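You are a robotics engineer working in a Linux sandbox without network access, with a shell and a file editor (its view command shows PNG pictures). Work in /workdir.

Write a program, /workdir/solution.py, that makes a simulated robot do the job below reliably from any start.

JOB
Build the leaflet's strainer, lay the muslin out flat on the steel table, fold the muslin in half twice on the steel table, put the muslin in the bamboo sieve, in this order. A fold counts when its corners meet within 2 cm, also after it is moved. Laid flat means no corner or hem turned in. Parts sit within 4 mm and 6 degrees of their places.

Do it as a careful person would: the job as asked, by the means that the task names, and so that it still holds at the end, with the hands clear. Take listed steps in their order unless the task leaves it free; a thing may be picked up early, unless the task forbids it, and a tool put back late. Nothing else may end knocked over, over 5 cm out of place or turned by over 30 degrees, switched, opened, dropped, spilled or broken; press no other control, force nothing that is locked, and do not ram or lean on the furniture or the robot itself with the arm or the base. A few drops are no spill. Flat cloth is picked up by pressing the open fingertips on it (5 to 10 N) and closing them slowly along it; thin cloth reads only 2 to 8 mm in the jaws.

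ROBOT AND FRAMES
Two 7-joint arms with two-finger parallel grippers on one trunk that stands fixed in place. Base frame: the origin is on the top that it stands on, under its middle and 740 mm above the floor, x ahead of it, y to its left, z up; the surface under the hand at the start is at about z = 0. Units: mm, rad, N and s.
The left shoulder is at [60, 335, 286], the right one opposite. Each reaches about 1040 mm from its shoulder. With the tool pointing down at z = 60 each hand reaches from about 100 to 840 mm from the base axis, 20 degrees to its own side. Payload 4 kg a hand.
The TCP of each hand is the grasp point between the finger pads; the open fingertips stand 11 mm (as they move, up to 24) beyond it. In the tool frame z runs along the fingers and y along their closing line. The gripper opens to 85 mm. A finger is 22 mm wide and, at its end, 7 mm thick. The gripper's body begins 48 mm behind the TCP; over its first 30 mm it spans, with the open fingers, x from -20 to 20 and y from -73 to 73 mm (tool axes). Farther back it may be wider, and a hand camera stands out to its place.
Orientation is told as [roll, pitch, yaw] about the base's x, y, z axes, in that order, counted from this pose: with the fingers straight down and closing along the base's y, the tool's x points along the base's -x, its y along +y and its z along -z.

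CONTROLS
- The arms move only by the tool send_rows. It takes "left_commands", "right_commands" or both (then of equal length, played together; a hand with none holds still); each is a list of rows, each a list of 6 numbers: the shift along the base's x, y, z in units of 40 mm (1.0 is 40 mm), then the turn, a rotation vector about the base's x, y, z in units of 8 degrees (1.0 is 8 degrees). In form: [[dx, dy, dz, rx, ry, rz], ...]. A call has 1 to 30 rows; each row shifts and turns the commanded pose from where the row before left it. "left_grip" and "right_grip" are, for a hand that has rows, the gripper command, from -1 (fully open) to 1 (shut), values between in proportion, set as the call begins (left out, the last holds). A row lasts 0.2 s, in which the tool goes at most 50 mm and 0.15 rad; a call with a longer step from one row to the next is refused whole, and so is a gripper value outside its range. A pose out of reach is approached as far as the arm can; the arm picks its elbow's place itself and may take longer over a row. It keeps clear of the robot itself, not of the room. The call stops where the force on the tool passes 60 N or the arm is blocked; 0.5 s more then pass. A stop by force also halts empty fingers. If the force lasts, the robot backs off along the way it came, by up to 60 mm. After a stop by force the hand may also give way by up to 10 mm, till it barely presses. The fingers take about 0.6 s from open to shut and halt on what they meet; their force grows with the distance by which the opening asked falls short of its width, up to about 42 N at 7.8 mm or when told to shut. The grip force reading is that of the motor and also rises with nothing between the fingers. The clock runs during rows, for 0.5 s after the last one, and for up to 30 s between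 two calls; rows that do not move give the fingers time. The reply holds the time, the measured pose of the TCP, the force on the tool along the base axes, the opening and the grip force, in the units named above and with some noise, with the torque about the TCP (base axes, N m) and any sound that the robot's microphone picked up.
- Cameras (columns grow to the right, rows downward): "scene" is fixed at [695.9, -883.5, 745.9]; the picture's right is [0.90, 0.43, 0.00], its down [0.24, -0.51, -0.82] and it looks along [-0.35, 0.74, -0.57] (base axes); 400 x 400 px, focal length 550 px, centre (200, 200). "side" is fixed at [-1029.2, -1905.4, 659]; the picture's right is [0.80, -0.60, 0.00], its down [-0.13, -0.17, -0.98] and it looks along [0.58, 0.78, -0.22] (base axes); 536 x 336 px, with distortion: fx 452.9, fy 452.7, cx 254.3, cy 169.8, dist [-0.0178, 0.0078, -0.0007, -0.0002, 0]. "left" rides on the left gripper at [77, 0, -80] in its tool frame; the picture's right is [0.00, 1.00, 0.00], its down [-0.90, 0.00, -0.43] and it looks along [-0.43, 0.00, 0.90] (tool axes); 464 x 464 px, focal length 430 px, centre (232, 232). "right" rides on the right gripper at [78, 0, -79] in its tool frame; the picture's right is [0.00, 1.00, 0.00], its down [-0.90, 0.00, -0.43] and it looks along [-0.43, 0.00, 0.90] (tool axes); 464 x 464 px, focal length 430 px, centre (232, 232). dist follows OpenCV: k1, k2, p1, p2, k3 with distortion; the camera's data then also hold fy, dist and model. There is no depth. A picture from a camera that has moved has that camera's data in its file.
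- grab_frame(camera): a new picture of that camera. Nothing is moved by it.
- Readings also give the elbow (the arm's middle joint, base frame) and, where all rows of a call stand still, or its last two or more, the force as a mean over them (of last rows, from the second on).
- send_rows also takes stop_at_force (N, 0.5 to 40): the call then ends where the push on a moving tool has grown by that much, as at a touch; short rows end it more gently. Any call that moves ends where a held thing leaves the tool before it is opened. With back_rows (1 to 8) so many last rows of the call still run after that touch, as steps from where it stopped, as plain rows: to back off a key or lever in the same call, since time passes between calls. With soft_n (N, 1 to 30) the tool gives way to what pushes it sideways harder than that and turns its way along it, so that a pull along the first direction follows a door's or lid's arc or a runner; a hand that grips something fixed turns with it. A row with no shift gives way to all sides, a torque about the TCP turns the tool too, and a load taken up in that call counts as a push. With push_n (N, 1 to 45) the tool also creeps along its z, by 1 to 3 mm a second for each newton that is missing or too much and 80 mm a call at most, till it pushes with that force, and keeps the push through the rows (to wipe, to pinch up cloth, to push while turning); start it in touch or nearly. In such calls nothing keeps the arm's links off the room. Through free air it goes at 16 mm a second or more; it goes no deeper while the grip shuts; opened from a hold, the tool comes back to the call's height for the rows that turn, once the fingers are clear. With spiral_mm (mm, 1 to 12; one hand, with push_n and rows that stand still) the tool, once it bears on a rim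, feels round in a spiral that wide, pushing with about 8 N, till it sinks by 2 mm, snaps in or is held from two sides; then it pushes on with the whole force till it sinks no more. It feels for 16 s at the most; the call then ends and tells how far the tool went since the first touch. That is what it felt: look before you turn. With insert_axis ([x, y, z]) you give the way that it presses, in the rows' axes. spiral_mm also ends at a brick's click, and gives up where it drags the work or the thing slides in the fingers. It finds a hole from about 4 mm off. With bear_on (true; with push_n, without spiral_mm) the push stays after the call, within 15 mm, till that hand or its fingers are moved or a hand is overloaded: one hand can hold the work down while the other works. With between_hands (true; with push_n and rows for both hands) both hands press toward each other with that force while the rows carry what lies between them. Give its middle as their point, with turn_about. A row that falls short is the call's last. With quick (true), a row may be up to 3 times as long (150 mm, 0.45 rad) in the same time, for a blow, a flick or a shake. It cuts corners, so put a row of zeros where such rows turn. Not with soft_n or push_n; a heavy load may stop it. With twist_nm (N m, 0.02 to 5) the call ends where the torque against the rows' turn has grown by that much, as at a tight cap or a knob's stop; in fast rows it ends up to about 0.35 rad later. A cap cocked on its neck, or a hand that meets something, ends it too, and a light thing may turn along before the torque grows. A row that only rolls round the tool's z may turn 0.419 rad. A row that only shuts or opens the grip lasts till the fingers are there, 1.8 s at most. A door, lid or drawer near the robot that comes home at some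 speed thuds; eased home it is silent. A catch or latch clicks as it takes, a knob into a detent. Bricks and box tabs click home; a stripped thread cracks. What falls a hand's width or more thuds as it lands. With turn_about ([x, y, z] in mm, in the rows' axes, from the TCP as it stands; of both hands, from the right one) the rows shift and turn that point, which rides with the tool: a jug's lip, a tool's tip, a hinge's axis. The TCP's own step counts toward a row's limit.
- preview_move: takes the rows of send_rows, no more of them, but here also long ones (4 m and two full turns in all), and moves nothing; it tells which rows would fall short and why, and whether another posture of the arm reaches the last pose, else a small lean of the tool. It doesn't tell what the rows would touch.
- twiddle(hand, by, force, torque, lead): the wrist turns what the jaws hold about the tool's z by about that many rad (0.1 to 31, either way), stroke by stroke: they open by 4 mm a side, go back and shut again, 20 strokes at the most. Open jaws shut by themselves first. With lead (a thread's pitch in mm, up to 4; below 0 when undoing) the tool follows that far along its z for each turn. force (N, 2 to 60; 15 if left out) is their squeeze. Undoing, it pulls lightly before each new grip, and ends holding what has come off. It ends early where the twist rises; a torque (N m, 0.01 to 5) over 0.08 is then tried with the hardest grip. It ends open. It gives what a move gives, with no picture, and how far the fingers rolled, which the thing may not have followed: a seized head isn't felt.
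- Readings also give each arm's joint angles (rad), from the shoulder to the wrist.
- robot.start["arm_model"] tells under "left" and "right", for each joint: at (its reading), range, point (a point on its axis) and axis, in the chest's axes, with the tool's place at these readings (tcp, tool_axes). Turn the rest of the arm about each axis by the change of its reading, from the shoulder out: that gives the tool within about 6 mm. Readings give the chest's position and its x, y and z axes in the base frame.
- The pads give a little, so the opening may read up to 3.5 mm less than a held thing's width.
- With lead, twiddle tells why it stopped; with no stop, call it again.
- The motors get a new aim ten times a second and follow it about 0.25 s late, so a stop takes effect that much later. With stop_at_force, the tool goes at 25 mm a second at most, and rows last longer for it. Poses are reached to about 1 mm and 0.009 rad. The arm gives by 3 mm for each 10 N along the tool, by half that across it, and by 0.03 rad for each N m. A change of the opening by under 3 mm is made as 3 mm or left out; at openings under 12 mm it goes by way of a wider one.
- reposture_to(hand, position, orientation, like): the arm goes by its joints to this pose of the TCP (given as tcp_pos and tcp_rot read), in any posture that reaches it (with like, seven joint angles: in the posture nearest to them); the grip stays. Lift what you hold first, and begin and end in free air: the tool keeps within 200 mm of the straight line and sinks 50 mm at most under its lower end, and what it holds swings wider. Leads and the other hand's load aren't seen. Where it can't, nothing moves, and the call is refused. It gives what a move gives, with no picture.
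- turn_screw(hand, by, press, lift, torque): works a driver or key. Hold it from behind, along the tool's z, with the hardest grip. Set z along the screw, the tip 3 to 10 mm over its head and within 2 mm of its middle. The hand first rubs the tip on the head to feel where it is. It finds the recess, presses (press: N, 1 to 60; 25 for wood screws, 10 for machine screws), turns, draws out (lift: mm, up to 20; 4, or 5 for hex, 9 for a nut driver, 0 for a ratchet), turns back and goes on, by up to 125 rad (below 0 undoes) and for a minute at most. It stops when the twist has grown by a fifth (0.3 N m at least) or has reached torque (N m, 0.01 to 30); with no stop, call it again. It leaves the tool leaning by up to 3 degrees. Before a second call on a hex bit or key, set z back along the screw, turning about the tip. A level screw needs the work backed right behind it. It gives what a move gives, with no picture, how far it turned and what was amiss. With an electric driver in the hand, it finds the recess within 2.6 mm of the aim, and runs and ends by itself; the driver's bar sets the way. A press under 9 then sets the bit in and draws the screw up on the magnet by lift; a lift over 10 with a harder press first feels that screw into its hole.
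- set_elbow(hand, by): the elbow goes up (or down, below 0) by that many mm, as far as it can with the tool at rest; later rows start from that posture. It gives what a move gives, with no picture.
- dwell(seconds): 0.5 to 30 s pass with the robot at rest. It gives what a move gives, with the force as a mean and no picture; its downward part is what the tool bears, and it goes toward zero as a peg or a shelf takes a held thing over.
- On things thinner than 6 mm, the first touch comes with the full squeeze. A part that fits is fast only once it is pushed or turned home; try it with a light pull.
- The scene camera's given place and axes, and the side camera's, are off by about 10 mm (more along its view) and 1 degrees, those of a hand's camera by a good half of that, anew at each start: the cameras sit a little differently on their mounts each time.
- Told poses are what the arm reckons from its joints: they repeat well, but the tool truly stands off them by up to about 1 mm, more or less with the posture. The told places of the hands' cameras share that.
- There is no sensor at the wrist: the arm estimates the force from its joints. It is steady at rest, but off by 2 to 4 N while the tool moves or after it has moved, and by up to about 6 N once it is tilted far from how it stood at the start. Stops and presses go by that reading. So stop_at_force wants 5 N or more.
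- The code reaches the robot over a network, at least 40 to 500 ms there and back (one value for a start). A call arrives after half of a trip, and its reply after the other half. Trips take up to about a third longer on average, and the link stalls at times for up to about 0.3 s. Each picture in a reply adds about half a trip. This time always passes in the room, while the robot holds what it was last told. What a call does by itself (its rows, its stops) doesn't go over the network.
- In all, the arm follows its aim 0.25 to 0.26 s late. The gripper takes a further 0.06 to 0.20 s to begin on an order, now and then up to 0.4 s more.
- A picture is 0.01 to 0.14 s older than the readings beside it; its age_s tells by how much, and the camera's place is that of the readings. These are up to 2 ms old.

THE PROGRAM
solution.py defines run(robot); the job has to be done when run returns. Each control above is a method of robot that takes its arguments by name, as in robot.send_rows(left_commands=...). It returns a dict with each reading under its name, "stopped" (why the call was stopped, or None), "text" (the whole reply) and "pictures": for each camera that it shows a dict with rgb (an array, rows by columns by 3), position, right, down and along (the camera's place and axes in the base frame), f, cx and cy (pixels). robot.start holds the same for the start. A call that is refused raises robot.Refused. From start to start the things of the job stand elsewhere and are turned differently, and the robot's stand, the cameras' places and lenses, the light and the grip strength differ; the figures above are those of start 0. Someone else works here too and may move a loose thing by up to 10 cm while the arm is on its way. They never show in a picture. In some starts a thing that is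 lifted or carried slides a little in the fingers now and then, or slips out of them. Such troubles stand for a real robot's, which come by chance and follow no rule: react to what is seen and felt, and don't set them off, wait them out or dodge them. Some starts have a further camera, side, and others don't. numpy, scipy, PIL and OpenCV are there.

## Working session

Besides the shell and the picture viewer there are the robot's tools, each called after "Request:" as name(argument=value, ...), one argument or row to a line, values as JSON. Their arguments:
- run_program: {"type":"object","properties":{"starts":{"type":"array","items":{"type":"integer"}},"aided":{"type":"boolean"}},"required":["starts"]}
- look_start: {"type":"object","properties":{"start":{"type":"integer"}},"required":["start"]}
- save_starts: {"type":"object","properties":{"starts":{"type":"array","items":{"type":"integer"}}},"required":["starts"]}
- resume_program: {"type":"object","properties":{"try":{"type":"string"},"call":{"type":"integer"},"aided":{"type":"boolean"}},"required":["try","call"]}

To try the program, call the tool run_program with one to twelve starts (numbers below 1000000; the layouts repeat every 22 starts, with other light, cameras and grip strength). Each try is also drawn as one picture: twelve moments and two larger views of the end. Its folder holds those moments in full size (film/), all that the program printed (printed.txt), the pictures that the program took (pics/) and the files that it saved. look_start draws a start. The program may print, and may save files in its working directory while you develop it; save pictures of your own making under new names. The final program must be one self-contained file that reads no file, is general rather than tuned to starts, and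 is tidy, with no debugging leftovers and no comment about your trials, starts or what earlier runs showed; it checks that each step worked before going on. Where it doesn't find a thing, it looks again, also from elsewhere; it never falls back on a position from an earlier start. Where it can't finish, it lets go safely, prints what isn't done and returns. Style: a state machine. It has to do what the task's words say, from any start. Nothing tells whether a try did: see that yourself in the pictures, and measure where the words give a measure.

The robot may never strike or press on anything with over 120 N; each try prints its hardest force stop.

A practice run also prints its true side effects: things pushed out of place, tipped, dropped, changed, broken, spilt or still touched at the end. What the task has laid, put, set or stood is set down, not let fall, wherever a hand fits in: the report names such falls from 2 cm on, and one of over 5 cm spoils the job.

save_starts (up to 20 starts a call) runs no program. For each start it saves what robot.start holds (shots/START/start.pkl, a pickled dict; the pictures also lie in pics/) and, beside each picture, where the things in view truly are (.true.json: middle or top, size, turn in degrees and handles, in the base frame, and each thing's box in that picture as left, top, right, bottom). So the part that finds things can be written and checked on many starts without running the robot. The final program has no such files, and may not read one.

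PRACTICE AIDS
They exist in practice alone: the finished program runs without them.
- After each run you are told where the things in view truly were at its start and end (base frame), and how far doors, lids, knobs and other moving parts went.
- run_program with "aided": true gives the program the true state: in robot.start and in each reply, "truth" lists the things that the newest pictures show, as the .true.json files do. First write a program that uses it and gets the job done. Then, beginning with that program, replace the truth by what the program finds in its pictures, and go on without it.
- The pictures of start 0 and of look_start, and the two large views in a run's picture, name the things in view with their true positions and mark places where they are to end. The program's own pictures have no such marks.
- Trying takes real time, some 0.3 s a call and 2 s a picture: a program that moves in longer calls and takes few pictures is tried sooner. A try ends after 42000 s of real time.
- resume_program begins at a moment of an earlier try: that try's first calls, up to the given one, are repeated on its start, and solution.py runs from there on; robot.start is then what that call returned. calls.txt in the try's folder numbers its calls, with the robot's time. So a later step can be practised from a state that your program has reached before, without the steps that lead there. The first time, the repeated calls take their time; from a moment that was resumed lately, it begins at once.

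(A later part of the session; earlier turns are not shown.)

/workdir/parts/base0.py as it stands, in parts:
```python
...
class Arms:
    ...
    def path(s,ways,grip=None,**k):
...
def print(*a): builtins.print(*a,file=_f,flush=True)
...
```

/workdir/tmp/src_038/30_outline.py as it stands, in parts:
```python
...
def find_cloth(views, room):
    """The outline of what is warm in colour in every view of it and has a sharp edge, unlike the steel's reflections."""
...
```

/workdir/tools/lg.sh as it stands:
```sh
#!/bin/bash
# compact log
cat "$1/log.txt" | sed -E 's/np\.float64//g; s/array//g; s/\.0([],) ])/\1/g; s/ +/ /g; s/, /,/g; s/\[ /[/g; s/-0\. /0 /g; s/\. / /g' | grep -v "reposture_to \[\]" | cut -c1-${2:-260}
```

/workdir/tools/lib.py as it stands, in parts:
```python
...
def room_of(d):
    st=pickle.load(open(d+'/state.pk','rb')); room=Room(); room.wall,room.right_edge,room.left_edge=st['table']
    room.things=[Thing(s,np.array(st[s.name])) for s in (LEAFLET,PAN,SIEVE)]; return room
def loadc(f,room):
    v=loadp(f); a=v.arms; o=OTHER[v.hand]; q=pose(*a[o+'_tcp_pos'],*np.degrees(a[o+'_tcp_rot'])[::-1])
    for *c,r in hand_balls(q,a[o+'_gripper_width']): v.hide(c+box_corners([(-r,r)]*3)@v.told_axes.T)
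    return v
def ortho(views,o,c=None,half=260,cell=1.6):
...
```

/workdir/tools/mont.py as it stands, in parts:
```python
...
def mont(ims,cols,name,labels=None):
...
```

```bash
cd /workdir; cat > tools/fs.py <<'E'
# fold summary of a run
import sys,glob,re
for d in sorted(glob.glob(f'/workdir/runs/{sys.argv[1]}*')):
    L=open(d+'/log.txt').read().split('\n'); print('==',d[-11:]); on=False; s=''
    for l in L:
        n=l[1:].split(' ')[0]; b=l.split('] ',1)[-1]
        if b.startswith('FLAT'): on=True
        if not on: continue
        b=re.sub(r'\s+',' ',b)
        if b.startswith(('FOLD','STOW')): print(s); s=f'{n} '+b.replace('(','').replace(')','')
        elif b.startswith('rel'): s+=' |'+b[4:]
        elif b.startswith('hems'): s+=' h'+','.join(x[0]+y for x,y in re.findall(r"'(\w+)': \((-?\d+)",b))
        elif b.startswith('stroked'): s+=' =>'+re.findall(r'\[([\d, ]+)\]\)\]',b)[0].replace(' ','') if '[(' in b else ''
        elif b.startswith('stroke'): s+=' s'+('' if 'None' in b[:12] else '!')
        elif b.startswith('UNREA'): s+=' sX'
        elif b.startswith('LOOK'):
            m=re.findall(r'\[([^\[\]]*)\]',b); f=lambda t:','.join('%.0f'%float(x) for x in t.split())
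            s+=f'\n      {n} L {b.split()[2]} {f(m[0])} d{f(m[1])} t'+m[-1].replace(' ','')
        elif b.startswith('END'): s+='\n      END '+' '.join(b.split()[1:3])+' '+re.findall(r'\[([^\[\]]*)\]',b)[-1]
        elif b.startswith(('STATE SPREAD','STATE TURN','STATE SHIFT','SETBACK')):
            s+=' '+b.replace('STATE ','')[:30]
            if 'SPREAD' in b: on=False
    print(s)
E
python3 tools/fs.py 042
```

```text
== 042_start46

210 FOLD 0 [2.04, 1.34, 0.94, 0.66] hl0,r0 |b l2(-5,25,7) r3(-8,25,4) hl-9,r-6 |u l1(28,25,17) l2(25,23,25) r0(26,28,3) r3(8,18,11) sX sX =>9,23,295,298,305,307 |s l1(28,25,17) l2(25,23,25) r0(26,28,3) r3(8,18,11)
      228 L 0.48 310,154,313,158 d4,10,7,2 t9,23,295,298,305,307
228 FOLD 1 [0.58, 3.46] hl-2,r1 |b l1(-9,14,17) l2(-6,12,25) hl-0,r-0 |u l0(35,19,1) l1(10,23,19) l2(35,16,8) l3(32,13,9) sX sX =>5,8,11,26,29,31 |s l0(35,19,1) l1(10,23,19) l2(35,16,8) l3(32,13,9)
      248 L 0.24 158,160,159,146 d1,6,4,1 t5,8,11,26,29,31
254 STOW inf SETBACK the folded muslin is o SHIFT
      263 L 0.24 158,161,158,145 d1,6,5,1 t5,8,11,27,29,31
269 STOW 1.28 hl4,r-8 |b
      END 1.0 0.0 5, 14, 15, 23, 31, 31
== 042_start48

== 042_start49

218 FOLD 0 [1.32, 1.62, inf, 2.16] hl2,r0 |b l0(-7,27,6) r1(-3,18,19) hl-4,r-14 |u l0(33,18,19) l3(41,14,10) r1(40,17,1) r2(25,35,1) sX sX =>13,22,291,296,309,313 |s l0(33,18,19) l3(41,14,10) r1(40,17,1) r2(25,35,1)
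      237 L 0.48 316,158,317,146 d6,6,4,2 t13,22,291,296,309,313
237 FOLD 1 [0.77, 0.96] hl-1,r-0 |b l0(-7,15,19) l3(-3,24,10) hl3,r-4 |u l0(38,8,10) l1(28,35,1) l2(39,18,1) l3(18,16,11) s sX =>6,17,17,21,23,39 |s l0(47,1,3) l1(35,37,1) l2(47,17,1) l3(42,21,2)
      262 L 0.24 156,155,156,153 d1,12,2,1 t6,17,17,21,23,39 s s
      275 L 0.24 158,157,155,155 d2,13,4,2 t16,17,18,22,26,37 sX SETBACK a corner of the muslin SHIFT
      286 L 0.24 157,156,156,155 d2,12,4,2 t16,17,18,22,26,37 sX SETBACK a corner of the muslin SHIFT
      295 L 0.25 156,158,157,156 d2,2,12,4 t16,17,18,22,26,37 sX SETBACK a corner of the muslin SHIFT
      306 L 0.24 154,158,158,156 d1,2,12,6 t16,17,18,22,26,37 sX SETBACK a corner of the muslin SHIFT
      316 L 0.24 157,157,156,155 d2,13,5,2 t16,17,18,22,26,38 sX SETBACK a corner of the muslin SHIFT
      327 L 0.25 157,158,156,156 d2,12,5,2 t16,17,17,22,26,37 sX SETBACK a corner of the muslin SHIFT
      338 L 0.24 157,158,157,155 d2,12,6,1 t16,17,17,22,27,38 sX SETBACK a corner of the muslin SHIFT
      349 L 0.25 157,158,157,156 d2,12,5,2 t16,17,17,22,27,38 sX SETBACK a corner of the muslin SHIFT
      360 L 0.25 157,159,156,155 d2,13,6,2 t16,17,17,22,27,38 sX SETBACK a corner of the muslin SHIFT
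      371 L 0.24 157,157,157,155 d2,12,5,1 t16,16,17,22,28,38
376 STOW 0.71 hl-4,r-0 |b
      END 1.0 0.0 16, 17, 22, 33, 34, 47
== 042_start50

292 FOLD 0 [1.57, 1.58, inf, 2.12] hl1,r2 |b l2(-9,26,2) r3(-4,16,17) hl-5,r-4 |u l1(31,15,22) l2(21,25,15) r0(18,-5,1) r3(18,23,1) sX sX =>15,28,264,273,292,301 |s l1(31,15,22) l2(21,25,15) r0(18,-5,1) r3(18,23,1)
      311 L 0.49 304,159,318,154 d8,12,2,4 t15,28,264,273,292,301
311 FOLD 1 [0.81, 1.05] hl0,r2 |b l1(0,13,22) l2(-9,3,15) hl-3,r-2 |u l0(11,28,1) l1(30,18,11) l2(39,-4,17) l3(47,29,1) sX sX =>23,24,24,35,38,45 |s l0(11,28,1) l1(30,18,11) l2(39,-4,17) l3(47,29,1)
      329 L 0.25 169,164,154,156 d2,14,2,4 t23,24,24,35,38,45 s s
      342 L 0.25 169,168,155,153 d2,19,2,5 t21,23,24,36,36,44 s
      352 L 0.26 168,169,156,154 d2,19,2,5 t20,23,24,35,35,44 SPREAD
489 FOLD 0 [1.63, inf, 1.64, 1.99] hr2,l3 |b r1(1,16,19) l2(-10,20,4) hr-4,l-9 |u r0(33,30,7) r1(32,18,2) l2(17,20,18) l3(24,17,16) sX sX =>7,13,296,299,308,311 |s r0(33,30,7) r1(32,18,2) l2(17,20,18) l3(24,17,16)
      507 L 0.46 314,145,310,150 d6,5,6,1 t7,13,296,299,308,311
507 FOLD 1 [inf, 0.86] hr1,l3 |b r0(-9,22,7) r1(4,22,2) hr-0,l-3 |u r1(18,11,16) r2(35,22,16) r3(31,23,15) sX sX =>4,17,20,131,148,151 |s r1(18,11,16) r2(35,22,16) r3(31,23,15)
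      526 L 0.24 156,156,151,156 d1,1,2,7 t4,17,20,131,148,151
533 STOW 2.21 hl0,r-0 |b r0(11,-56,8)
      END 1.0 0.0 6, 14, 20, 22, 28, 37
== 042_start51

175 FOLD 0 [1.43, inf, 3.38, 1.21] hl-1,r0 |b l1(-5,23,1) r0(-8,24,3) hl-10,r-5 |u l1(7,6,22) l2(32,32,2) r0(15,22,14) r3(31,16,1) sX sX =>22,42,284,288,308,314 |s l1(7,6,22) l2(32,32,2) r0(15,22,14) r3(31,16,1)
      193 L 0.49 316,158,317,155 d8,5,5,4 t22,42,284,288,308,314
193 FOLD 1 [1.96, 1.52] hr2,l-0 |b l0(-9,7,14) l3(-3,23,1) hr0,l-0 |u l0(26,7,21) l1(14,-1,12) l2(33,20,2) sX sX =>17,24,30,126,141,154 |s l0(26,7,21) l1(14,-1,12) l2(33,20,2)
      211 L 0.25 159,156,156,157 d2,2,5,3 t17,24,30,126,141,154
217 STOW 0.51 hr2,l0 |b r3(34,-33,5)
      END 1.0 0.0 13, 13, 58, 58, 67, 69
== 042_start52

274 FOLD 0 [2.00, inf, 2.32, 1.23] hl2,r1 |b l1(-3,19,8) r2(-6,23,9) hl-9,r-3 |u l0(39,27,1) l1(35,8,12) r2(16,27,13) r3(34,20,3) sX s =>15,21,289,297,307,316 |s l0(39,27,1) l1(35,9,12) r2(26,28,8) r3(37,20,3)
      298 L 0.49 313,154,314,158 d8,2,7,5 t15,21,289,297,307,316
298 FOLD 1 [0.96, 1.40] hl1,r1 |b l0(-9,25,1) l1(9,21,12) hl2,r-1 |u l0(14,17,13) l1(32,16,9) l2(49,5,9) l3(37,19,5) sX sX =>7,18,19,20,25,37 |s l0(14,17,13) l1(32,16,9) l2(49,5,9) l3(37,19,5)
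      316 L 0.25 155,162,162,156 d3,3,14,2 t7,18,19,20,25,37 s s
      329 L 0.25 156,163,164,156 d3,3,15,2 t6,14,18,18,21,30 s
      337 L 0.25 156,163,164,156 d4,4,15,2 t6,14,18,18,22,30
343 STOW 3.53 hl-1,r-2 |b
      END 1.0 0.0 14, 17, 20, 26, 32, 41
== 042_start53

293 FOLD 0 [1.65, 1.74, 1.54, 1.82] hl2,r-0 |b l2(-7,12,9) r3(-4,21,12) hl-8,r-0 |u l1(35,20,2) l2(36,20,9) r0(26,34,5) r3(13,8,18) sX s =>6,25,289,289,309,309 |s l1(32,16,2) l2(33,16,8) r0(30,37,5) r3(43,17,1)
      319 L 0.48 310,158,313,151 d7,5,5,5 t6,25,289,289,309,309
319 FOLD 1 [0.92, inf] hl0,r3 |b l1(-5,20,2) l2(-5,21,8) hl2,r-2 |u l0(29,12,5) l1(2,-3,12) l2(19,10,18) l3(14,25,1) sX sX =>17,21,22,23,32,32 |s l0(29,12,5) l1(2,-3,12) l2(19,10,18) l3(14,25,1)
      339 L 0.25 168,160,153,154 d8,18,2,2 t17,21,22,23,32,32 s s
      352 L 0.13 92,221,76,130 d29,113,1,8 t11,15,20,22,23,24 SPREAD
== 042_start54

494 FOLD 0 [2.28, 1.61, 2.20, 1.02] hl2,r4 |b l2(-6,21,2) r3(-7,23,16) hl-10,r-6 |u l1(32,21,11) l2(24,19,16) r0(28,31,1) r3(34,21,6) sX sX =>10,12,296,298,306,308 |s l1(32,21,11) l2(24,19,16) r0(28,31,1) r3(34,21,6)
      512 L 0.48 310,155,315,150 d7,3,3,2 t10,12,296,298,306,308
512 FOLD 1 [0.72, 1.27] hl-1,r0 |b l1(-9,24,11) l2(-7,16,16) hl-2,r1 |u l0(33,23,1) l1(23,14,13) l2(38,9,11) l3(24,34,5) sX sX =>15,16,17,19,22,29 |s l0(33,23,1) l1(23,14,13) l2(38,9,11) l3(24,34,5)
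      530 L 0.25 161,162,156,156 d0,6,6,6 t15,16,17,19,22,29
536 STOW 2.79 hl-7,r-2 |b
      END 1.0 0.0 14, 16, 24, 25, 29, 32
== 042_start55

222 FOLD 0 [1.71, 1.27, 1.18, 0.89] hl0,r3 |b l1(-2,19,13) r2(-7,22,12) hl-7,r0 |u l0(23,28,5) l1(12,18,16) r2(38,14,12) r3(37,26,12) sX s =>12,18,294,302,305,313 |s l0(20,27,5) l1(10,17,16) r2(46,18,4) r3(42,29,2)
      245 L 0.49 311,156,315,156 d2,1,6,5 t12,18,294,302,305,313
245 FOLD 1 [0.61, 1.92] hl-1,r-3 |b l0(-10,24,5) l1(-1,13,16) hl4,r4 |u l0(26,19,23) l1(33,26,12) l2(27,28,1) l3(34,25,1) SETBACK the right hand fell sh
      266 L 0.24 156,159,159,149 d2,6,4,2 t8,11,12,15,24,24
272 STOW 1.87 hl4,r-3 |b
      END 1.0 0.0 6, 8, 15, 16, 19, 20
== 042_start56

162 FOLD 0 [1.78, inf, 0.68, 1.22] hl2,r-1 |b l0(-11,18,1) r3(-8,20,1) hl-5,r-2 |u l0(26,18,14) l1(30,17,1) r2(35,22,1) r3(13,20,21) sX s =>14,21,298,298,305,306 |s l0(25,18,14) l1(30,17,1) r2(33,25,1) r3(15,17,10)
      186 L 0.5 317,156,313,158 d6,9,4,1 t14,21,298,298,305,306
186 FOLD 1 [inf, 2.17] hl1,r-0 |b r2(-6,21,1) r3(1,3,10) hl3,r3 |u r0(34,0,13) r1(31,5,1) r2(12,14,22) r3(38,3,16) s s =>5,11,15,23,24,27 |s r0(40,3,10) r1(34,4,1) r2(28,16,24) r3(44,4,12)
      216 L 0.25 158,157,160,156 d2,2,12,1 t5,11,15,23,24,27 s s
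      230 L 0.25 158,157,162,157 d2,2,14,1 t4,10,13,23,25,25 sX SETBACK a corner of the muslin SHIFT
      241 L 0.25 158,156,159,157 d2,2,12,0 t3,10,13,22,23,24 sX SETBACK a corner of the muslin SHIFT
      250 L 0.25 159,158,159,158 d2,2,12,1 t4,10,14,22,23,24 s
      258 L 0.25 158,158,161,157 d2,2,14,1 t4,10,14,21,24,25
263 STOW 0.72 hl0,r-0 |b
      END 1.0 0.0 4, 19, 22, 32, 35, 35
== 042_start57

245 FOLD 0 [1.13, 1.51, inf, 1.75] hl-2,r2 |b l0(-8,16,3) r1(-2,21,15) hl-5,r-3 |u l0(20,19,19) l3(30,23,9) r1(26,18,8) r2(27,23,6) sX sX =>6,15,297,301,303,306 |s l0(20,19,19) l3(30,23,9) r1(26,18,8) r2(27,23,6)
      265 L 0.48 313,155,317,152 d4,6,3,4 t6,15,297,301,303,306
265 FOLD 1 [0.96, 1.03] hl0,r-1 |b l0(-1,9,19) l3(-6,19,9) hl-0,r3 |u l0(43,-3,4) l1(53,13,1) l2(49,14,2) l3(29,17,19) sX s =>4,20,20,25,28,29 |s l0(41,-2,4) l1(50,15,1) l2(47,17,2) l3(27,19,18)
      292 L 0.25 158,159,158,156 d1,6,2,2 t4,20,20,25,28,29
298 STOW 3.69 hl4,r-1 |b
      END 1.0 0.0 5, 25, 25, 27, 30, 31
== 042_start58

265 FOLD 0 [1.43, 1.55, inf, 1.54] hl1,r1 |b l3(-13,22,9) r0(-10,21,1) hl-10,r-11 |u l2(27,31,10) l3(13,19,32) r0(-17,15,14) r1(33,9,21) sX sX =>29,51,293,301,304,314 |s l2(27,31,10) l3(13,19,32) r0(-17,15,14) r1(33,9,21)
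      283 L 0.46 317,142,317,150 d14,8,1,4 t29,51,293,301,304,314 s sX
      293 L 0.45 304,143,320,143 d4,3,6,4 t23,50,294,297,299,304
      296 L 0.45 305,143,319,144 d4,3,6,5 t23,50,294,297,299,304
      299 L 0.45 305,143,318,143 d3,3,6,5 t23,50,294,297,299,304 SPREAD
398 FOLD 0 [1.79, 1.70, inf, 1.26] hl3,r-1 |b l2(-7,19,9) r3(-6,25,3) hl-19,r-1 |u l1(34,17,1) l2(45,12,11) r0(35,20,2) r3(10,20,14) sX s =>11,15,298,299,303,304 |s l1(31,19,2) l2(42,14,11) r0(45,25,1) r3(48,26,12)
      421 L 0.47 299,155,317,153 d2,9,5,9 t11,15,298,299,303,304
421 FOLD 1 [inf, 1.58] hl0,r0 |b r0(-10,26,1) r3(-11,28,12) hl-5,r0 |u r0(6,20,30) r1(31,2,1) r2(30,16,1) r3(21,35,26) sX sX =>14,21,33,38,43,43 |s r0(6,20,30) r1(31,2,1) r2(30,16,1) r3(21,35,26)
      441 L 0.24 157,144,166,158 d5,4,11,7 t14,21,33,38,43,43
      453 L 0.24 156,144,166,158 d5,4,8,7 t14,21,33,38,43,43
459 STOW 1.05 hr-4,l0 |b
      END 1.0 0.02 29, 35, 95, 102, 117, 126
```

```bash
cd /workdir; python3 tools/easy.py 042
```

```text
start46 22 F30 79[0o38,3o50] P21 95[1u35] s 96[1u39] T03 97[1o38] s 96[1^]

start49 23 F30 68 P21 95[0^,1u32] s 96[1u41] s 96[1u41] T03 97[1o37,3^] s 97[1^,3^]
start50 22 F30 73 P21 96[1u30,3u48] s 96[1u39,3u47] T21 93[0u27,1o38,3o52] s 95[0u31,1o18,3^] s 95[0u33,1^,3^]
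start51 27 F30 80[0o34,1u18,3o38] P21 96[1u21] s 98[]
start52 23 F30 71 P21 94[0^,1u30,3^] s 96[0^,1u28] s 95[0^,1u28] T32 97[1o26,2^] s 97[2^]
start53 17 F30 74 P21 94[1u18,2u17] s 95[1u22] s 95[1u22] T03 96[1o27,3o20] s 96[2^,3^]
start54 22 F30 78[0o24,1u20,3^] P21 96[0^,3u42] s 98[0^,3u41] s 97[0^,3u41] T21 88[0o40,1^,3o28] s 86[0o43,1^,3o18] s 86[0o42,1^,3o24] s 86[0u32,1^,3o26] P12 87[0u40,1o27,3o25] s 84[0u30,1o27,3o26] F30 72 P03 72 P03 72 P21 92[0^,1u45,2u29,3u43] s 96[0^,1u42,3u41] s 96[0^,1u43,3u42] T03 97[1o40,3o34] s 96[1^,3^] s 94[1^,3^]
start55 23 F30 59 P21 91[0^,1u17,3u51] s 95[2u17,3u49] s 96[3u49] T10 97[1^,2^,3o36] s 96[1^,2^,3^]
start56 25 F30 67 P21 98[] s 98[]
start57 22 F30 68 P32 68 P10 96[0^,1u35,2^,3u30] s 96[0^,1u33,2^,3u27] s 96[0^,1u33,2^,3u27] T32 97[1o30,3o32] s 97[1^,3^]
start58 22 F30 70 P21 96[0^,1u33] s 97[0^,1u41] T03 97[1o41,2^,3^] s 98[1^,2^,3^] s 97[1^,2^,3^]
```

```bash
cd /workdir; cat tools/corners.py tools/near.py tools/pk.py tools/mont.py; grep -n "def \|^class " tmp/60_old4.py | head -60
```

```text
# per LOOK: crops of the four true corners. corners.py COLS dir:a:b ...
exec(open('/workdir/tools/lib.py').read())
cols=int(sys.argv[1]); ims=[]
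for d in sys.argv[2:]:
    d,a,b=d.split(':'); sel=slice(int(a) if a else None,int(b) if b else None)
    room=room_of(d); L=open(d+'/log.txt').read().split('\n'); files=sorted(glob.glob(d+'/p*.pkl'))
    for l in [l for l in L if ' LOOK ' in l][sel]:
        n=int(l[1:].split()[0]); k=int(l.split('LOOK ')[1].split()[0])
        V=[loadc(f,room) for f in [f for f in files if int(f.split('/p')[-1][:-4])<=n][-k:]]
        o=find_cloth(V,room); C=np.array(tr(V[0],'muslin')[0]['own_corners']); t=[]
        for c in C:
            j=length(o.corners-c[:2]).argmin(); im=ortho(V,o,c=o.corners[j]+15*unit(o.middle-o.corners[j]),half=42,cell=0.66)
            cv2.putText(im,f'd{o.dents[j]:.0f} z{c[2]:.0f} e{length(o.corners[j]-c[:2]):.0f}',(2,122),0,0.42,(0,0,0),1); t.append(im)
        im=np.vstack([np.hstack(t[:2]),np.hstack(t[2:])]); cv2.putText(im,f"{d.split('start')[1]}:{n} v{k} {o.area/992:.0f}% {o.sides.min():.0f}",(2,12),0,0.45,(255,0,0),1)
        ims.append(np.pad(im,((0,5),(0,5),(0,0))))
mont(ims,cols,'tmp/v.png')
# crops round the true corner nearest the fingertips: near.py COLS dir n n n ...
exec(open('/workdir/tools/lib.py').read())
cols=int(sys.argv[1]); ims=[]; names=[]
for a in sys.argv[2:]:
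    if not a.isdigit(): d=glob.glob(f'/workdir/runs/{a}*')[0]; continue
    v=loadp(f'{d}/p{int(a):03d}.pkl'); C=np.array(tr(v,'muslin')[0]['own_corners']); c=C[length(C-v.arms[v.hand+'_tcp_pos']).argmin()]
    p=v.project(c); sc=length(c-v.told_place)/v.focal*3.3; S=300
    A=np.array([[-sc,0,S/2+sc*p[0]],[0,-sc,S/2+sc*p[1]]])
    im=np.clip(cv2.warpAffine(v.balanced,A,(S,S),flags=cv2.INTER_CUBIC),0,255).astype(np.uint8)
    for i,q in enumerate(v.project(C)): cv2.circle(im,tuple(np.clip(A@[*q,1],-1e4,1e4).astype(int).tolist()),4,[(255,0,0),(0,200,0),(0,0,255),(255,0,255)][i],1)
    ims.append(im); names.append(d.split('/')[-1][:3]+':'+a)
mont(ims,cols,'/workdir/tmp/v.png',names)
import sys,pickle,cv2,numpy as np,glob,os
sys.path.insert(0,'tools')
from mont import mont
cols=int(sys.argv[1]); sc=float(sys.argv[2]); names=sys.argv[3:]
ims=[]
for n in names:
    r=pickle.load(open(n,'rb'))
    cam,p=list(r['pictures'].items())[0]
    im=cv2.resize(p['rgb'],None,fx=sc,fy=sc,interpolation=cv2.INTER_CUBIC if sc>1 else cv2.INTER_AREA)
    for t in r.get('truth') or []:
        for i,c in enumerate(t.get('own_corners',[])):
            d=np.array(c)-p['position']; z=d@p['along']
            if z>0: cv2.circle(im,(int(sc*(p['cx']+p['f']*(d@p['right'])/z)),int(sc*(p['cy']+p['f']*(d@p['down'])/z))),4,[(255,0,0),(0,200,0),(0,0,255),(255,0,255)][i],1)
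    if cam in('left','right'): im=im[::-1,::-1]
    ims.append(im)
mont(ims,cols,'tmp/v.png',[n.split('/')[-2][-7:]+' '+os.path.basename(n)[:-4] for n in names])
import pickle,numpy as np,cv2,sys
def mont(ims,cols,name,labels=None):
    h=max(i.shape[0] for i in ims);w=max(i.shape[1] for i in ims)
    rows=(len(ims)+cols-1)//cols
    M=np.zeros((rows*h,cols*w,3),np.uint8)
    for k,i in enumerate(ims):
        if i.ndim==2: i=np.dstack([i]*3)
        i=np.ascontiguousarray(i).copy()
        if labels: cv2.putText(i,str(labels[k]),(3,16),0,0.55,(255,0,0),2)
        M[k//cols*h:k//cols*h+i.shape[0],k%cols*w:k%cols*w+i.shape[1]]=i
    cv2.imwrite(name,M[...,::-1])
if __name__=='__main__':
    for a,b in((0,12),(12,24)):
        mont([pickle.load(open(f'shots/{s}/start.pkl','rb'))['pictures']['scene']['rgb'] for s in range(a,b)],4,f'tmp/sc{a}.png',list(range(a,b)))
13:def holding(tip):
19:def fingertips(p):
23:def widened(poses, span):
29:def plan_course(room, stations, limit=np.inf, give=(45, 45, 35), free=(YAW, PITCH, ROLL)):
38:        def poses(leans):
41:        def cost(leans, before=leans):
64:def line(middle, span, splay=0.0):
69:def plan_line(room, lines, limit=3.0, holds=TWO_HANDED, **options):
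87:def side_of(box, k):
93:def folding(box, k, F):
103:def stowing(box, k, sieve, turn, F):
116:def trailing(start, end, drop, tilt=0):
125:def lanes_in(room):
131:        def crowding(points, z, margin):
142:def strokes_for(outline):
153:def hem_cost(outline, a, b):
161:class Muslin:
164:    def __init__(self, arms, room):
170:    def glance(self, place, turn=35):
176:    def look(self):
191:    def follow(self, course, step=30, **options):
194:    def hover(self, poses, opening):
197:    def pinch(self, poses, gathered=None):
207:    def hems(self, poses, outward, expected, reach):
216:    def holds(self):
219:    def let_go(self, hands):
223:    def plan_laying(self, a, b, flipped):
248:    def stretch(self):
256:    def lift(self, grasp, raised):
266:    def spread(self, flipped):
292:    def wipe_off(self, poses):
300:    def smooth(self, end, outward, run, backs=(170, 220)):
320:    def snap(self, name):
323:    def fold(self, sides, F):
345:    def stow(self, sieve, F):
366:    def halve(self, sides, F):
```

```bash
cd /workdir; A=""; for s in 46 49 52 54 55 57; do d=runs/042_start$s; n=($(awk '/FLAT/{f=1} f&&/hems/{print substr($1,2)}' $d/log.txt)); echo $s ${n[@]}; A="$A 042_start$s $((n[0]-1)) $((n[1]-1)) $((n[2]-1)) $((n[3]-1))"; done; python3 tools/near.py 4 $A
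```

```text
46 213 220 232 239 272
49 221 228 241 248 379
52 277 284 301 308 346
54 497 504 515 522 539
55 225 232 249 256 275
57 248 255 269 276 301
```

View /workdir/tmp/v.png

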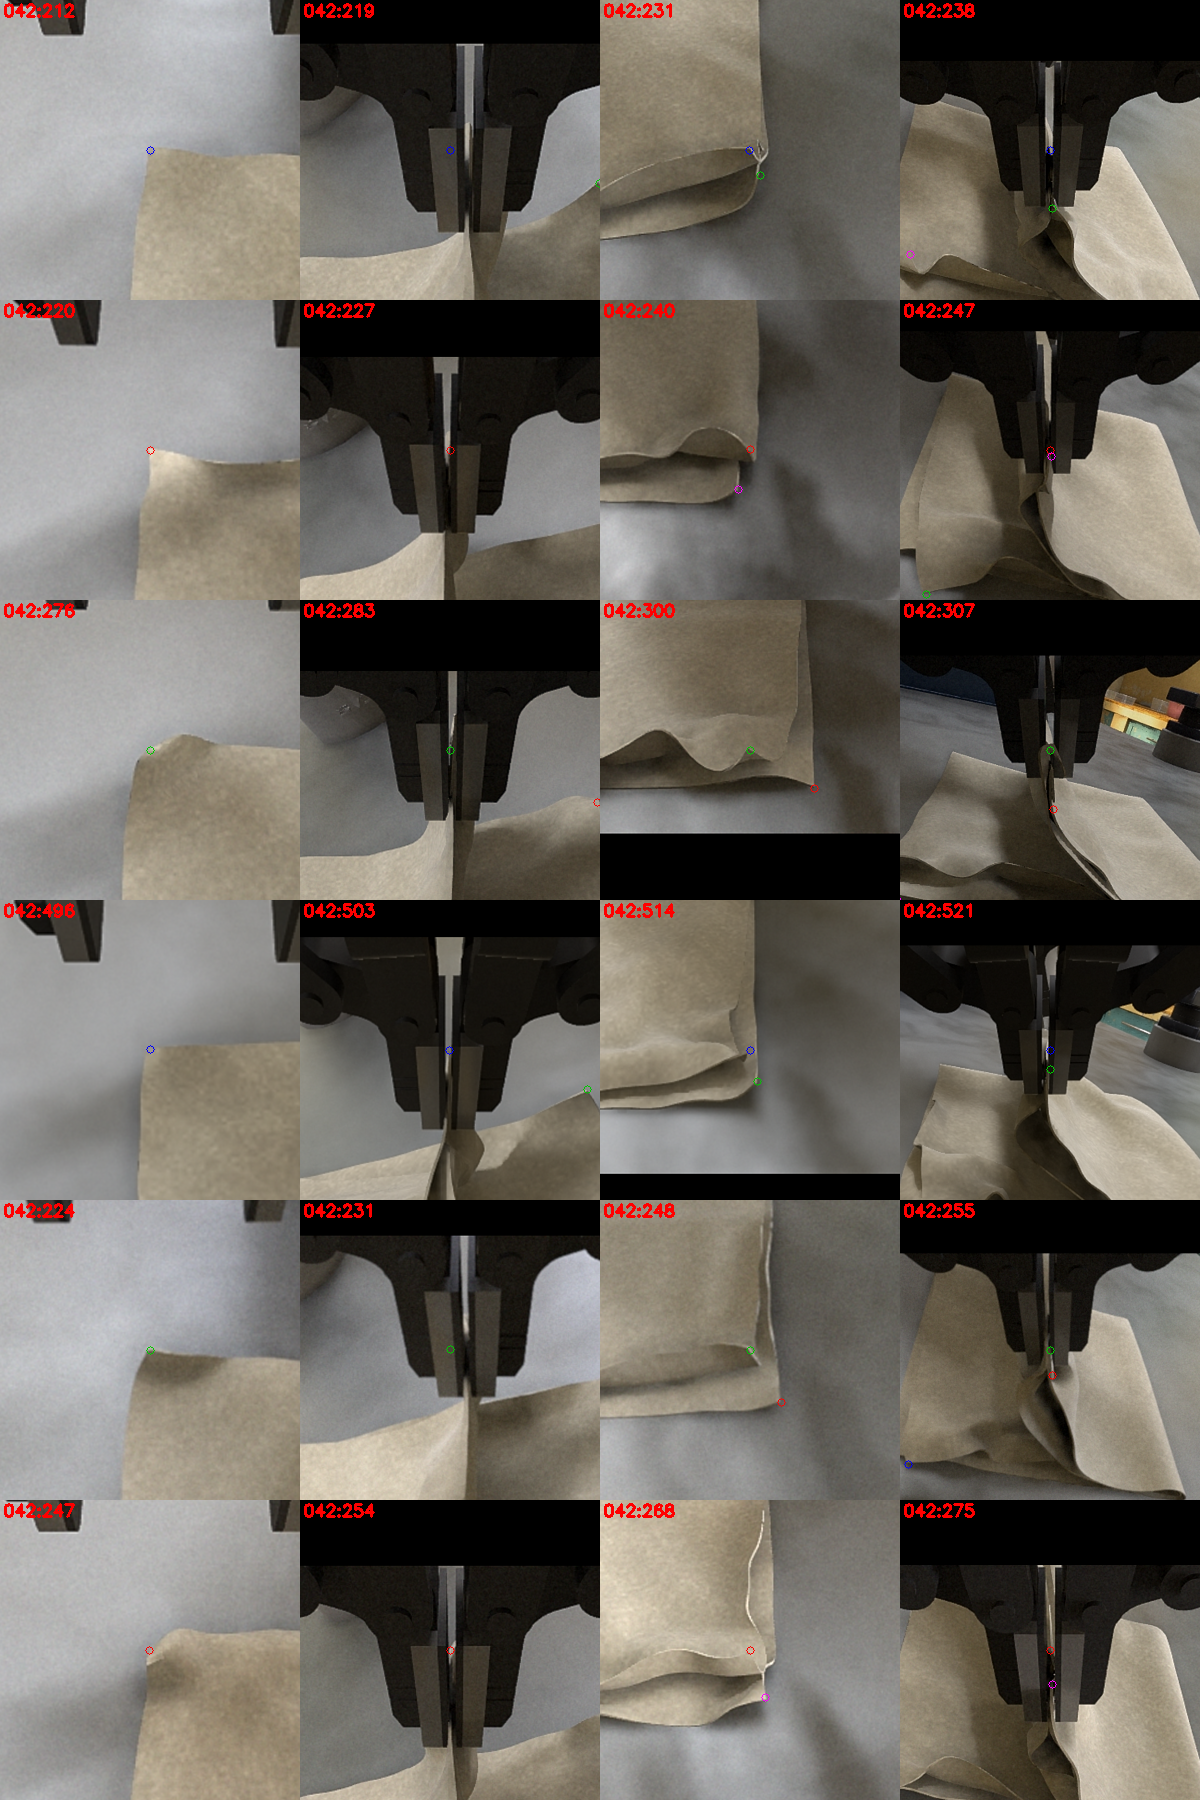

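```bash
cd /workdir; cat tools/looks.py; cat > tmp/q.py <<'E'
exec(open('/workdir/tools/lib.py').read())
import os
ims=[]
for d in sorted(glob.glob('runs/042_*')):
    if not os.path.exists(d+'/state.pk') or len(ims)>=16: continue
    room=room_of(d); L=open(d+'/log.txt').read().split('\n'); files=sorted(glob.glob(d+'/p*.pkl'))
    for j,l in enumerate([l for l in L if ' LOOK ' in l][:2]):
        n=int(l[1:].split()[0]); k=int(l.split('LOOK ')[1].split()[0])
        V=[loadc(f,room) for f in [f for f in files if int(f.split('/p')[-1][:-4])<=n][-k:]]
        o=find_cloth(V,room); h=(150,220)[j]; ims.append(ortho(V,o,half=h,cell=h/180))
mont(ims,4,'tmp/v.png')
E
python3 tmp/q.py
```

```text
# montage of all LOOKs of the runs: one row per run
exec(open('/workdir/tools/lib.py').read())
import re
cols=int(sys.argv[1]); cell=float(sys.argv[2]); ims=[]
for d in sys.argv[3:]:
    sel=slice(None)
    if ':' in d: d,a,b=d.split(':'); sel=slice(int(a) if a else None,int(b) if b else None)
    room=room_of(d); L=open(d+'/log.txt').read().split('\n'); files=sorted(glob.glob(d+'/p*.pkl')); row=[]
    for i,l in [(i,l) for i,l in enumerate(L) if ' LOOK ' in l][sel]:
        n=int(l[1:].split()[0]); k=int(l.split('LOOK ')[1].split()[0])
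        V=[loadc(f,room) for f in [f for f in files if int(f.split('/p')[-1][:-4])<=n][-k:]]
        for v in V:
            for t in room.things: v.hide(t.solids(4)[0])
        o=find_cloth(V,room)
        if o is None: continue
        half=230; im=ortho(V,o,half=half,cell=cell); txt=''
        for m in L[i+1:]:
            if ' LOOK ' in m: break
            if ' PAIR ' in m and not m.endswith('None'):
                for x,y in re.findall(r' \[ *(-?[\d.]+) +(-?[\d.]+) *\]',m)[:2]:
                    p=(half-(np.array([float(x),float(y)])-o.middle))/cell; cv2.drawMarker(im,(int(p[1]),int(p[0])),(0,0,0),cv2.MARKER_TILTED_CROSS,9,2)
            if ' pinched ' in m: txt+=m.split('pinched ')[1].replace(' ','')
            if ' stretch ' in m: txt+=' %d'%float(m.split('stretch ')[1].split()[1])
            if 'SETBACK' in m: txt+=' !'+m.split('SETBACK')[1][-14:]
        cv2.putText(im,txt,(2,im.shape[0]-4),0,0.4,(255,255,0),1); cv2.putText(im,f"{d.split('start')[1]}:{n} {o.area/992:.0f}%",(2,12),0,0.45,(255,0,0),1)
        row.append(im)
    ims+=row
mont(ims,cols,'tmp/v.png')
```

View /workdir/tmp/v.png

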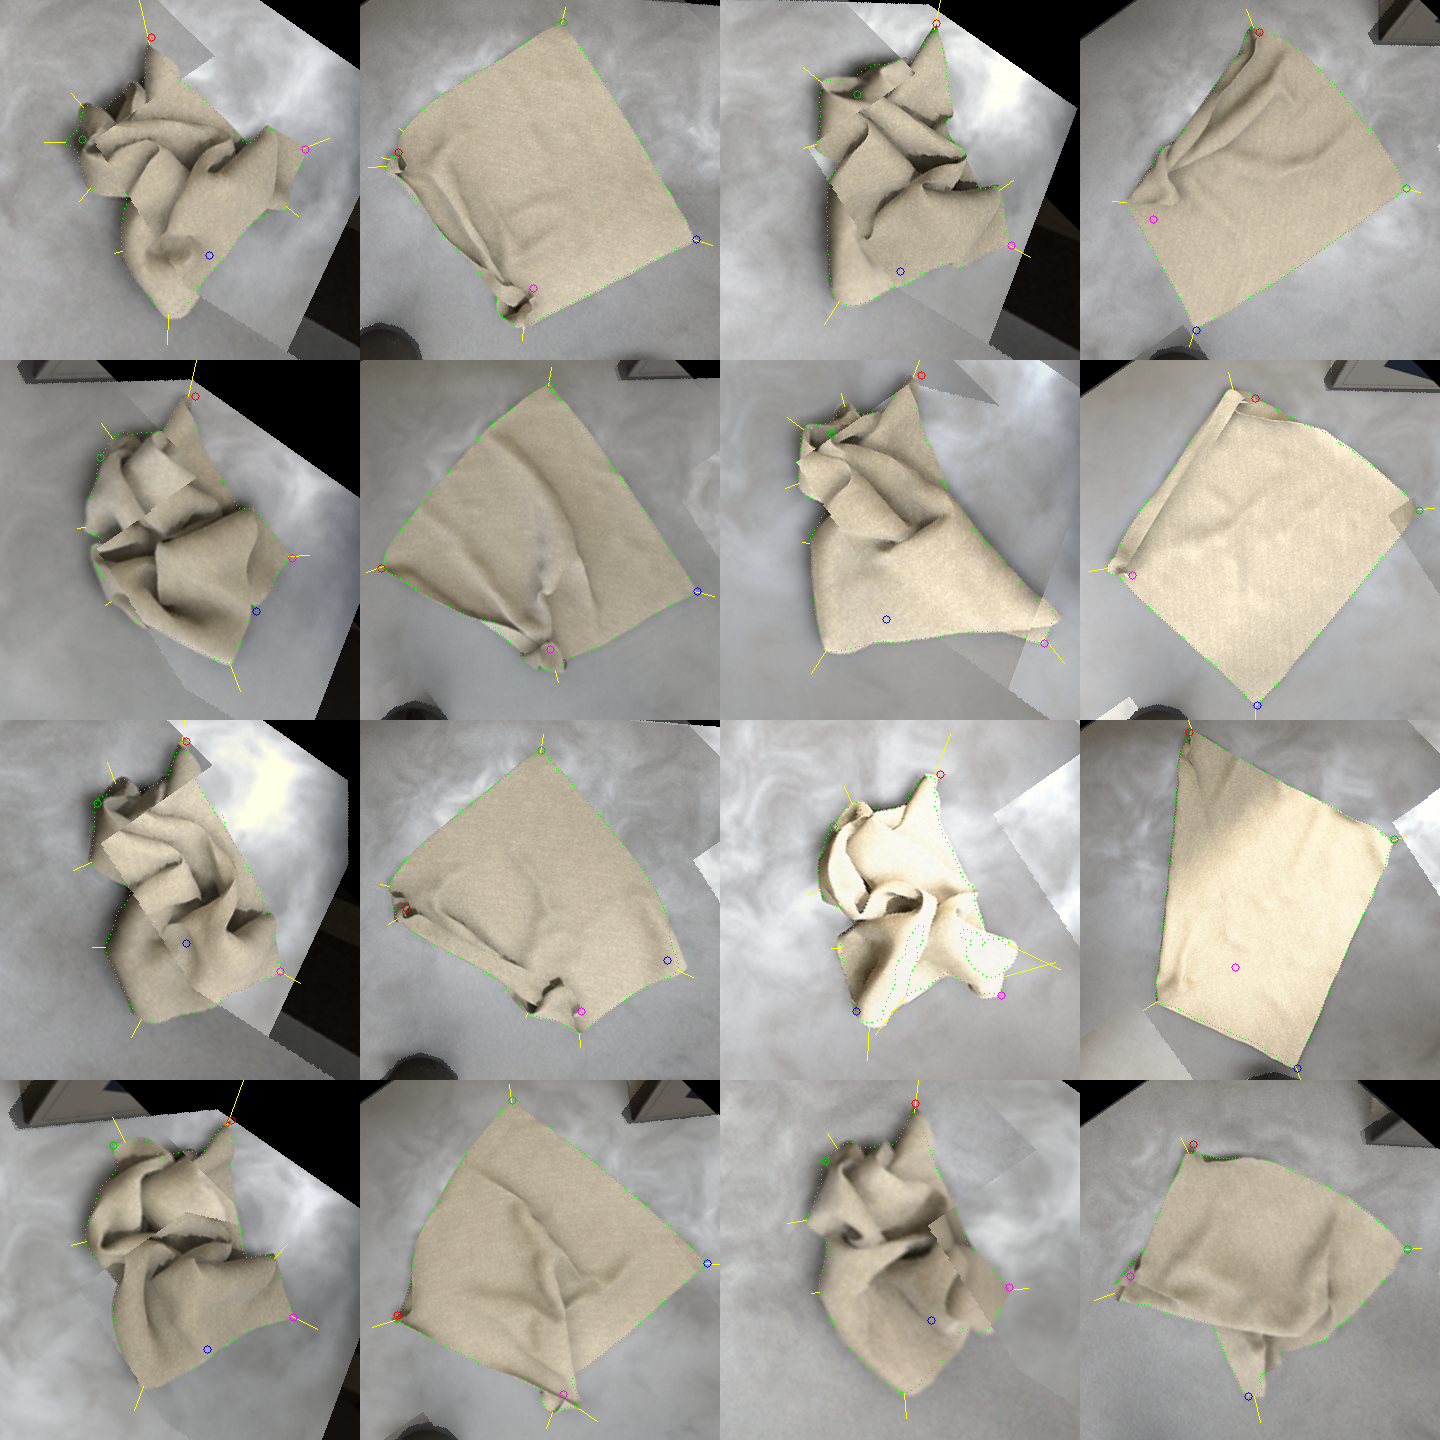

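```bash
cd /workdir; rm -rf tmp/src_042; cp -r src tmp/src_042; cat tools/st.py; tail -15 tmp/st.py | cut -c1-300; tools/lg.sh runs/042_start56 150 | grep -n -B6 -m1 "FLAT"; tools/lg.sh runs/042_start51 200 | grep -A12 "\] STOW"; tools/lg.sh runs/042_start58 200 | grep -A12 "\] STOW"
```

```text
# writes tmp/st.py: restore(robot) for the given run dirs (picked by the true leaflet + mounts are per start, so key on joint/time)
import sys,pickle,numpy as np,re
out={}
for d in sys.argv[1:]:
    d,call=d.split(':')
    st=pickle.load(open(f'runs/{d}/state.pk','rb'))
    t=float([l for l in open(f'runs/{d}/calls.txt') if l.startswith(call+' ')][0].split()[1])
    cv=lambda v:{k:cv(x) for k,x in v.items()} if isinstance(v,dict) else np.array(v).tolist()
    out[t]=cv(st)
open('tmp/st.py','w').write(f'STATES={out!r}\n'+'''
def restore(robot):
    st=STATES[min(STATES,key=lambda t:abs(t-robot.r.start.get('t',robot.start['t']-1)))]
    pickle.dump(st,open('state.pk','wb'))
    job=Job(robot); room,arms,S=job.room,job.arms,job.strainer; room.wall,room.right_edge,room.left_edge=st['table']
    room.things=[Thing(s,np.array(st[s.name])) for s in (LEAFLET,PAN,SIEVE)]
    arms.mounts={h:np.array(m) for h,m in st['mounts'].items()}; arms.casts={h:np.array(m) for h,m in st.get('casts',{}).items()}
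    arms.last_yaw={h:unwound(h,arms.pose(h))[3] for h in HANDS}
    S.leaflet,S.pan=room.things[:2]; S.parts[SIEVE]=room.things[2:]; job.muslin=Muslin(arms,room)
    job.states[State.SURVEY]=(lambda:State.ASSESS,None,1)
    return job
''')
STATES={371.4: {'mounts': {'left': [6.2706451014549, 4.3374042785954865, 5.207162189607893, -0.43778870309841833, -0.9367900175756987, 0.2942715090550155], 'right': [0.53096055589231, 2.3355877191724743, 2.552007381603322, 0.36023978744980495, 0.3281092348504175, -0.307514940665321]}, 'casts': {'lef

def restore(robot):
    st=STATES[min(STATES,key=lambda t:abs(t-robot.r.start.get('t',robot.start['t']-1)))]
    pickle.dump(st,open('state.pk','wb'))
    job=Job(robot); room,arms,S=job.room,job.arms,job.strainer; room.wall,room.right_edge,room.left_edge=st['table']
    room.things=[Thing(s,np.array(st[s.name])) for s in (LEAFLET,PAN,SIEVE)]
    arms.mounts={h:np.array(m) for h,m in st['mounts'].items()}; arms.casts={h:np.array(m) for h,m in st.get('casts',{}).items()}
    arms.last_yaw={h:unwound(h,arms.pose(h))[3] for h in HANDS}
    S.leaflet,S.pan=room.things[:2]; S.parts[SIEVE]=room.things[2:]; job.muslin=Muslin(arms,room)
    job.states[State.SURVEY]=(lambda:State.ASSESS,None,1)
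    return job
44-[149 t334 r463] STATE SMOOTH
45-[149 t334 r463] PASS 0
46-[153 t349 r490] stroke None right [419.2 32.8 24 331.7 0 0 ] [0.1 0.8 2.7 0.4 0.1 0.2] [0.7 -0.6 -0.6] [-2.9 3.6 21 ]
47-[158 t363 r523] stroke None right [348.1 11.8 24 241 0 0 ] [-0.3 0.7 3.1 -0.1 0 0.2] [-0.3 1.2 0.3] [-1.3 1.3 21.2]
48-[159 t365 r526] STATE ASSESS
49-[162 t368 r530] LOOK 2 0.98 [314.1 308.5 312.3 315.1] [4.8 11 6.2 7.2] [337.2 179.6] [([[271,388,1],[537,238,1],[398,-30,1],[128,122,1]],9,0.98,[302,3
50:[162 t368 r530] FLAT 0
[217 t494 r855] STOW 0.51
[220 t503 r862] hems {'right': (2.10),'left': (0.90)}
[220 t503 r862] rel b r3(34,-33,5)
[223 t509 r888] pinched [9.7,2.3]
[229 t527 r1014] STATE INSPECT
[236 t547 r1030] panfit [339.3 -319.6 0 0 0 0 ] 0.35 1.0
[236 t547 r1030] pan [339.3 -319.6 0 0 0 0 ] [(([339.3,-264.1,66.7,0 ,0 ,0 ]),(0.98)),(([339.1,-374.2,66.9,0 ,0.1,0 ]),(0.83)),(([339.7,-318.6,83.5,0.1,0 ,0 ]),(0.96))] [([340,-320,38],0,0)] [([339,-3
[236 t547 r1030] BUILT
[236 t547 r1030] STATE VERIFY
[238 t550 r1033] END 1 0 [([[274,-309,102],[283,-319,101],[279,-253,88],[268,-252,94]],120,0.25,[13,13,58,58,67,69])]
[459 t1102 r2139] STOW 1.05
[462 t1113 r2147] hems {'right': (-4.79),'left': (0.30)}
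[462 t1113 r2147] rel b
[465 t1119 r2166] pinched [8,2.4]
[471 t1136 r2253] STATE INSPECT
[476 t1148 r2261] panfit [340.7 -320.2 0 0.2 0 0 ] 0.36 1.0
[476 t1148 r2261] pan [340.7 -320.2 0 0.2 0 0 ] [(([341.1,-264.9,67 ,0.1,0.1,0 ]),(0.94)),(([341.9,-374.8,67.1,0.2,0.1,0 ]),(0.81)),(([340.1,-319.6,84.2,0.2,-0.2,0 ]),(0.86))] [([340,-320,38],0,0)] [(
[476 t1148 r2261] BUILT
[476 t1148 r2261] STATE VERIFY
[478 t1151 r2264] END 1 0.02 [([[412,-254,103],[379,-259,93],[296,-210,127],[307,-228,147]],147,0.26,[29,35,95,102,117,126])]
```

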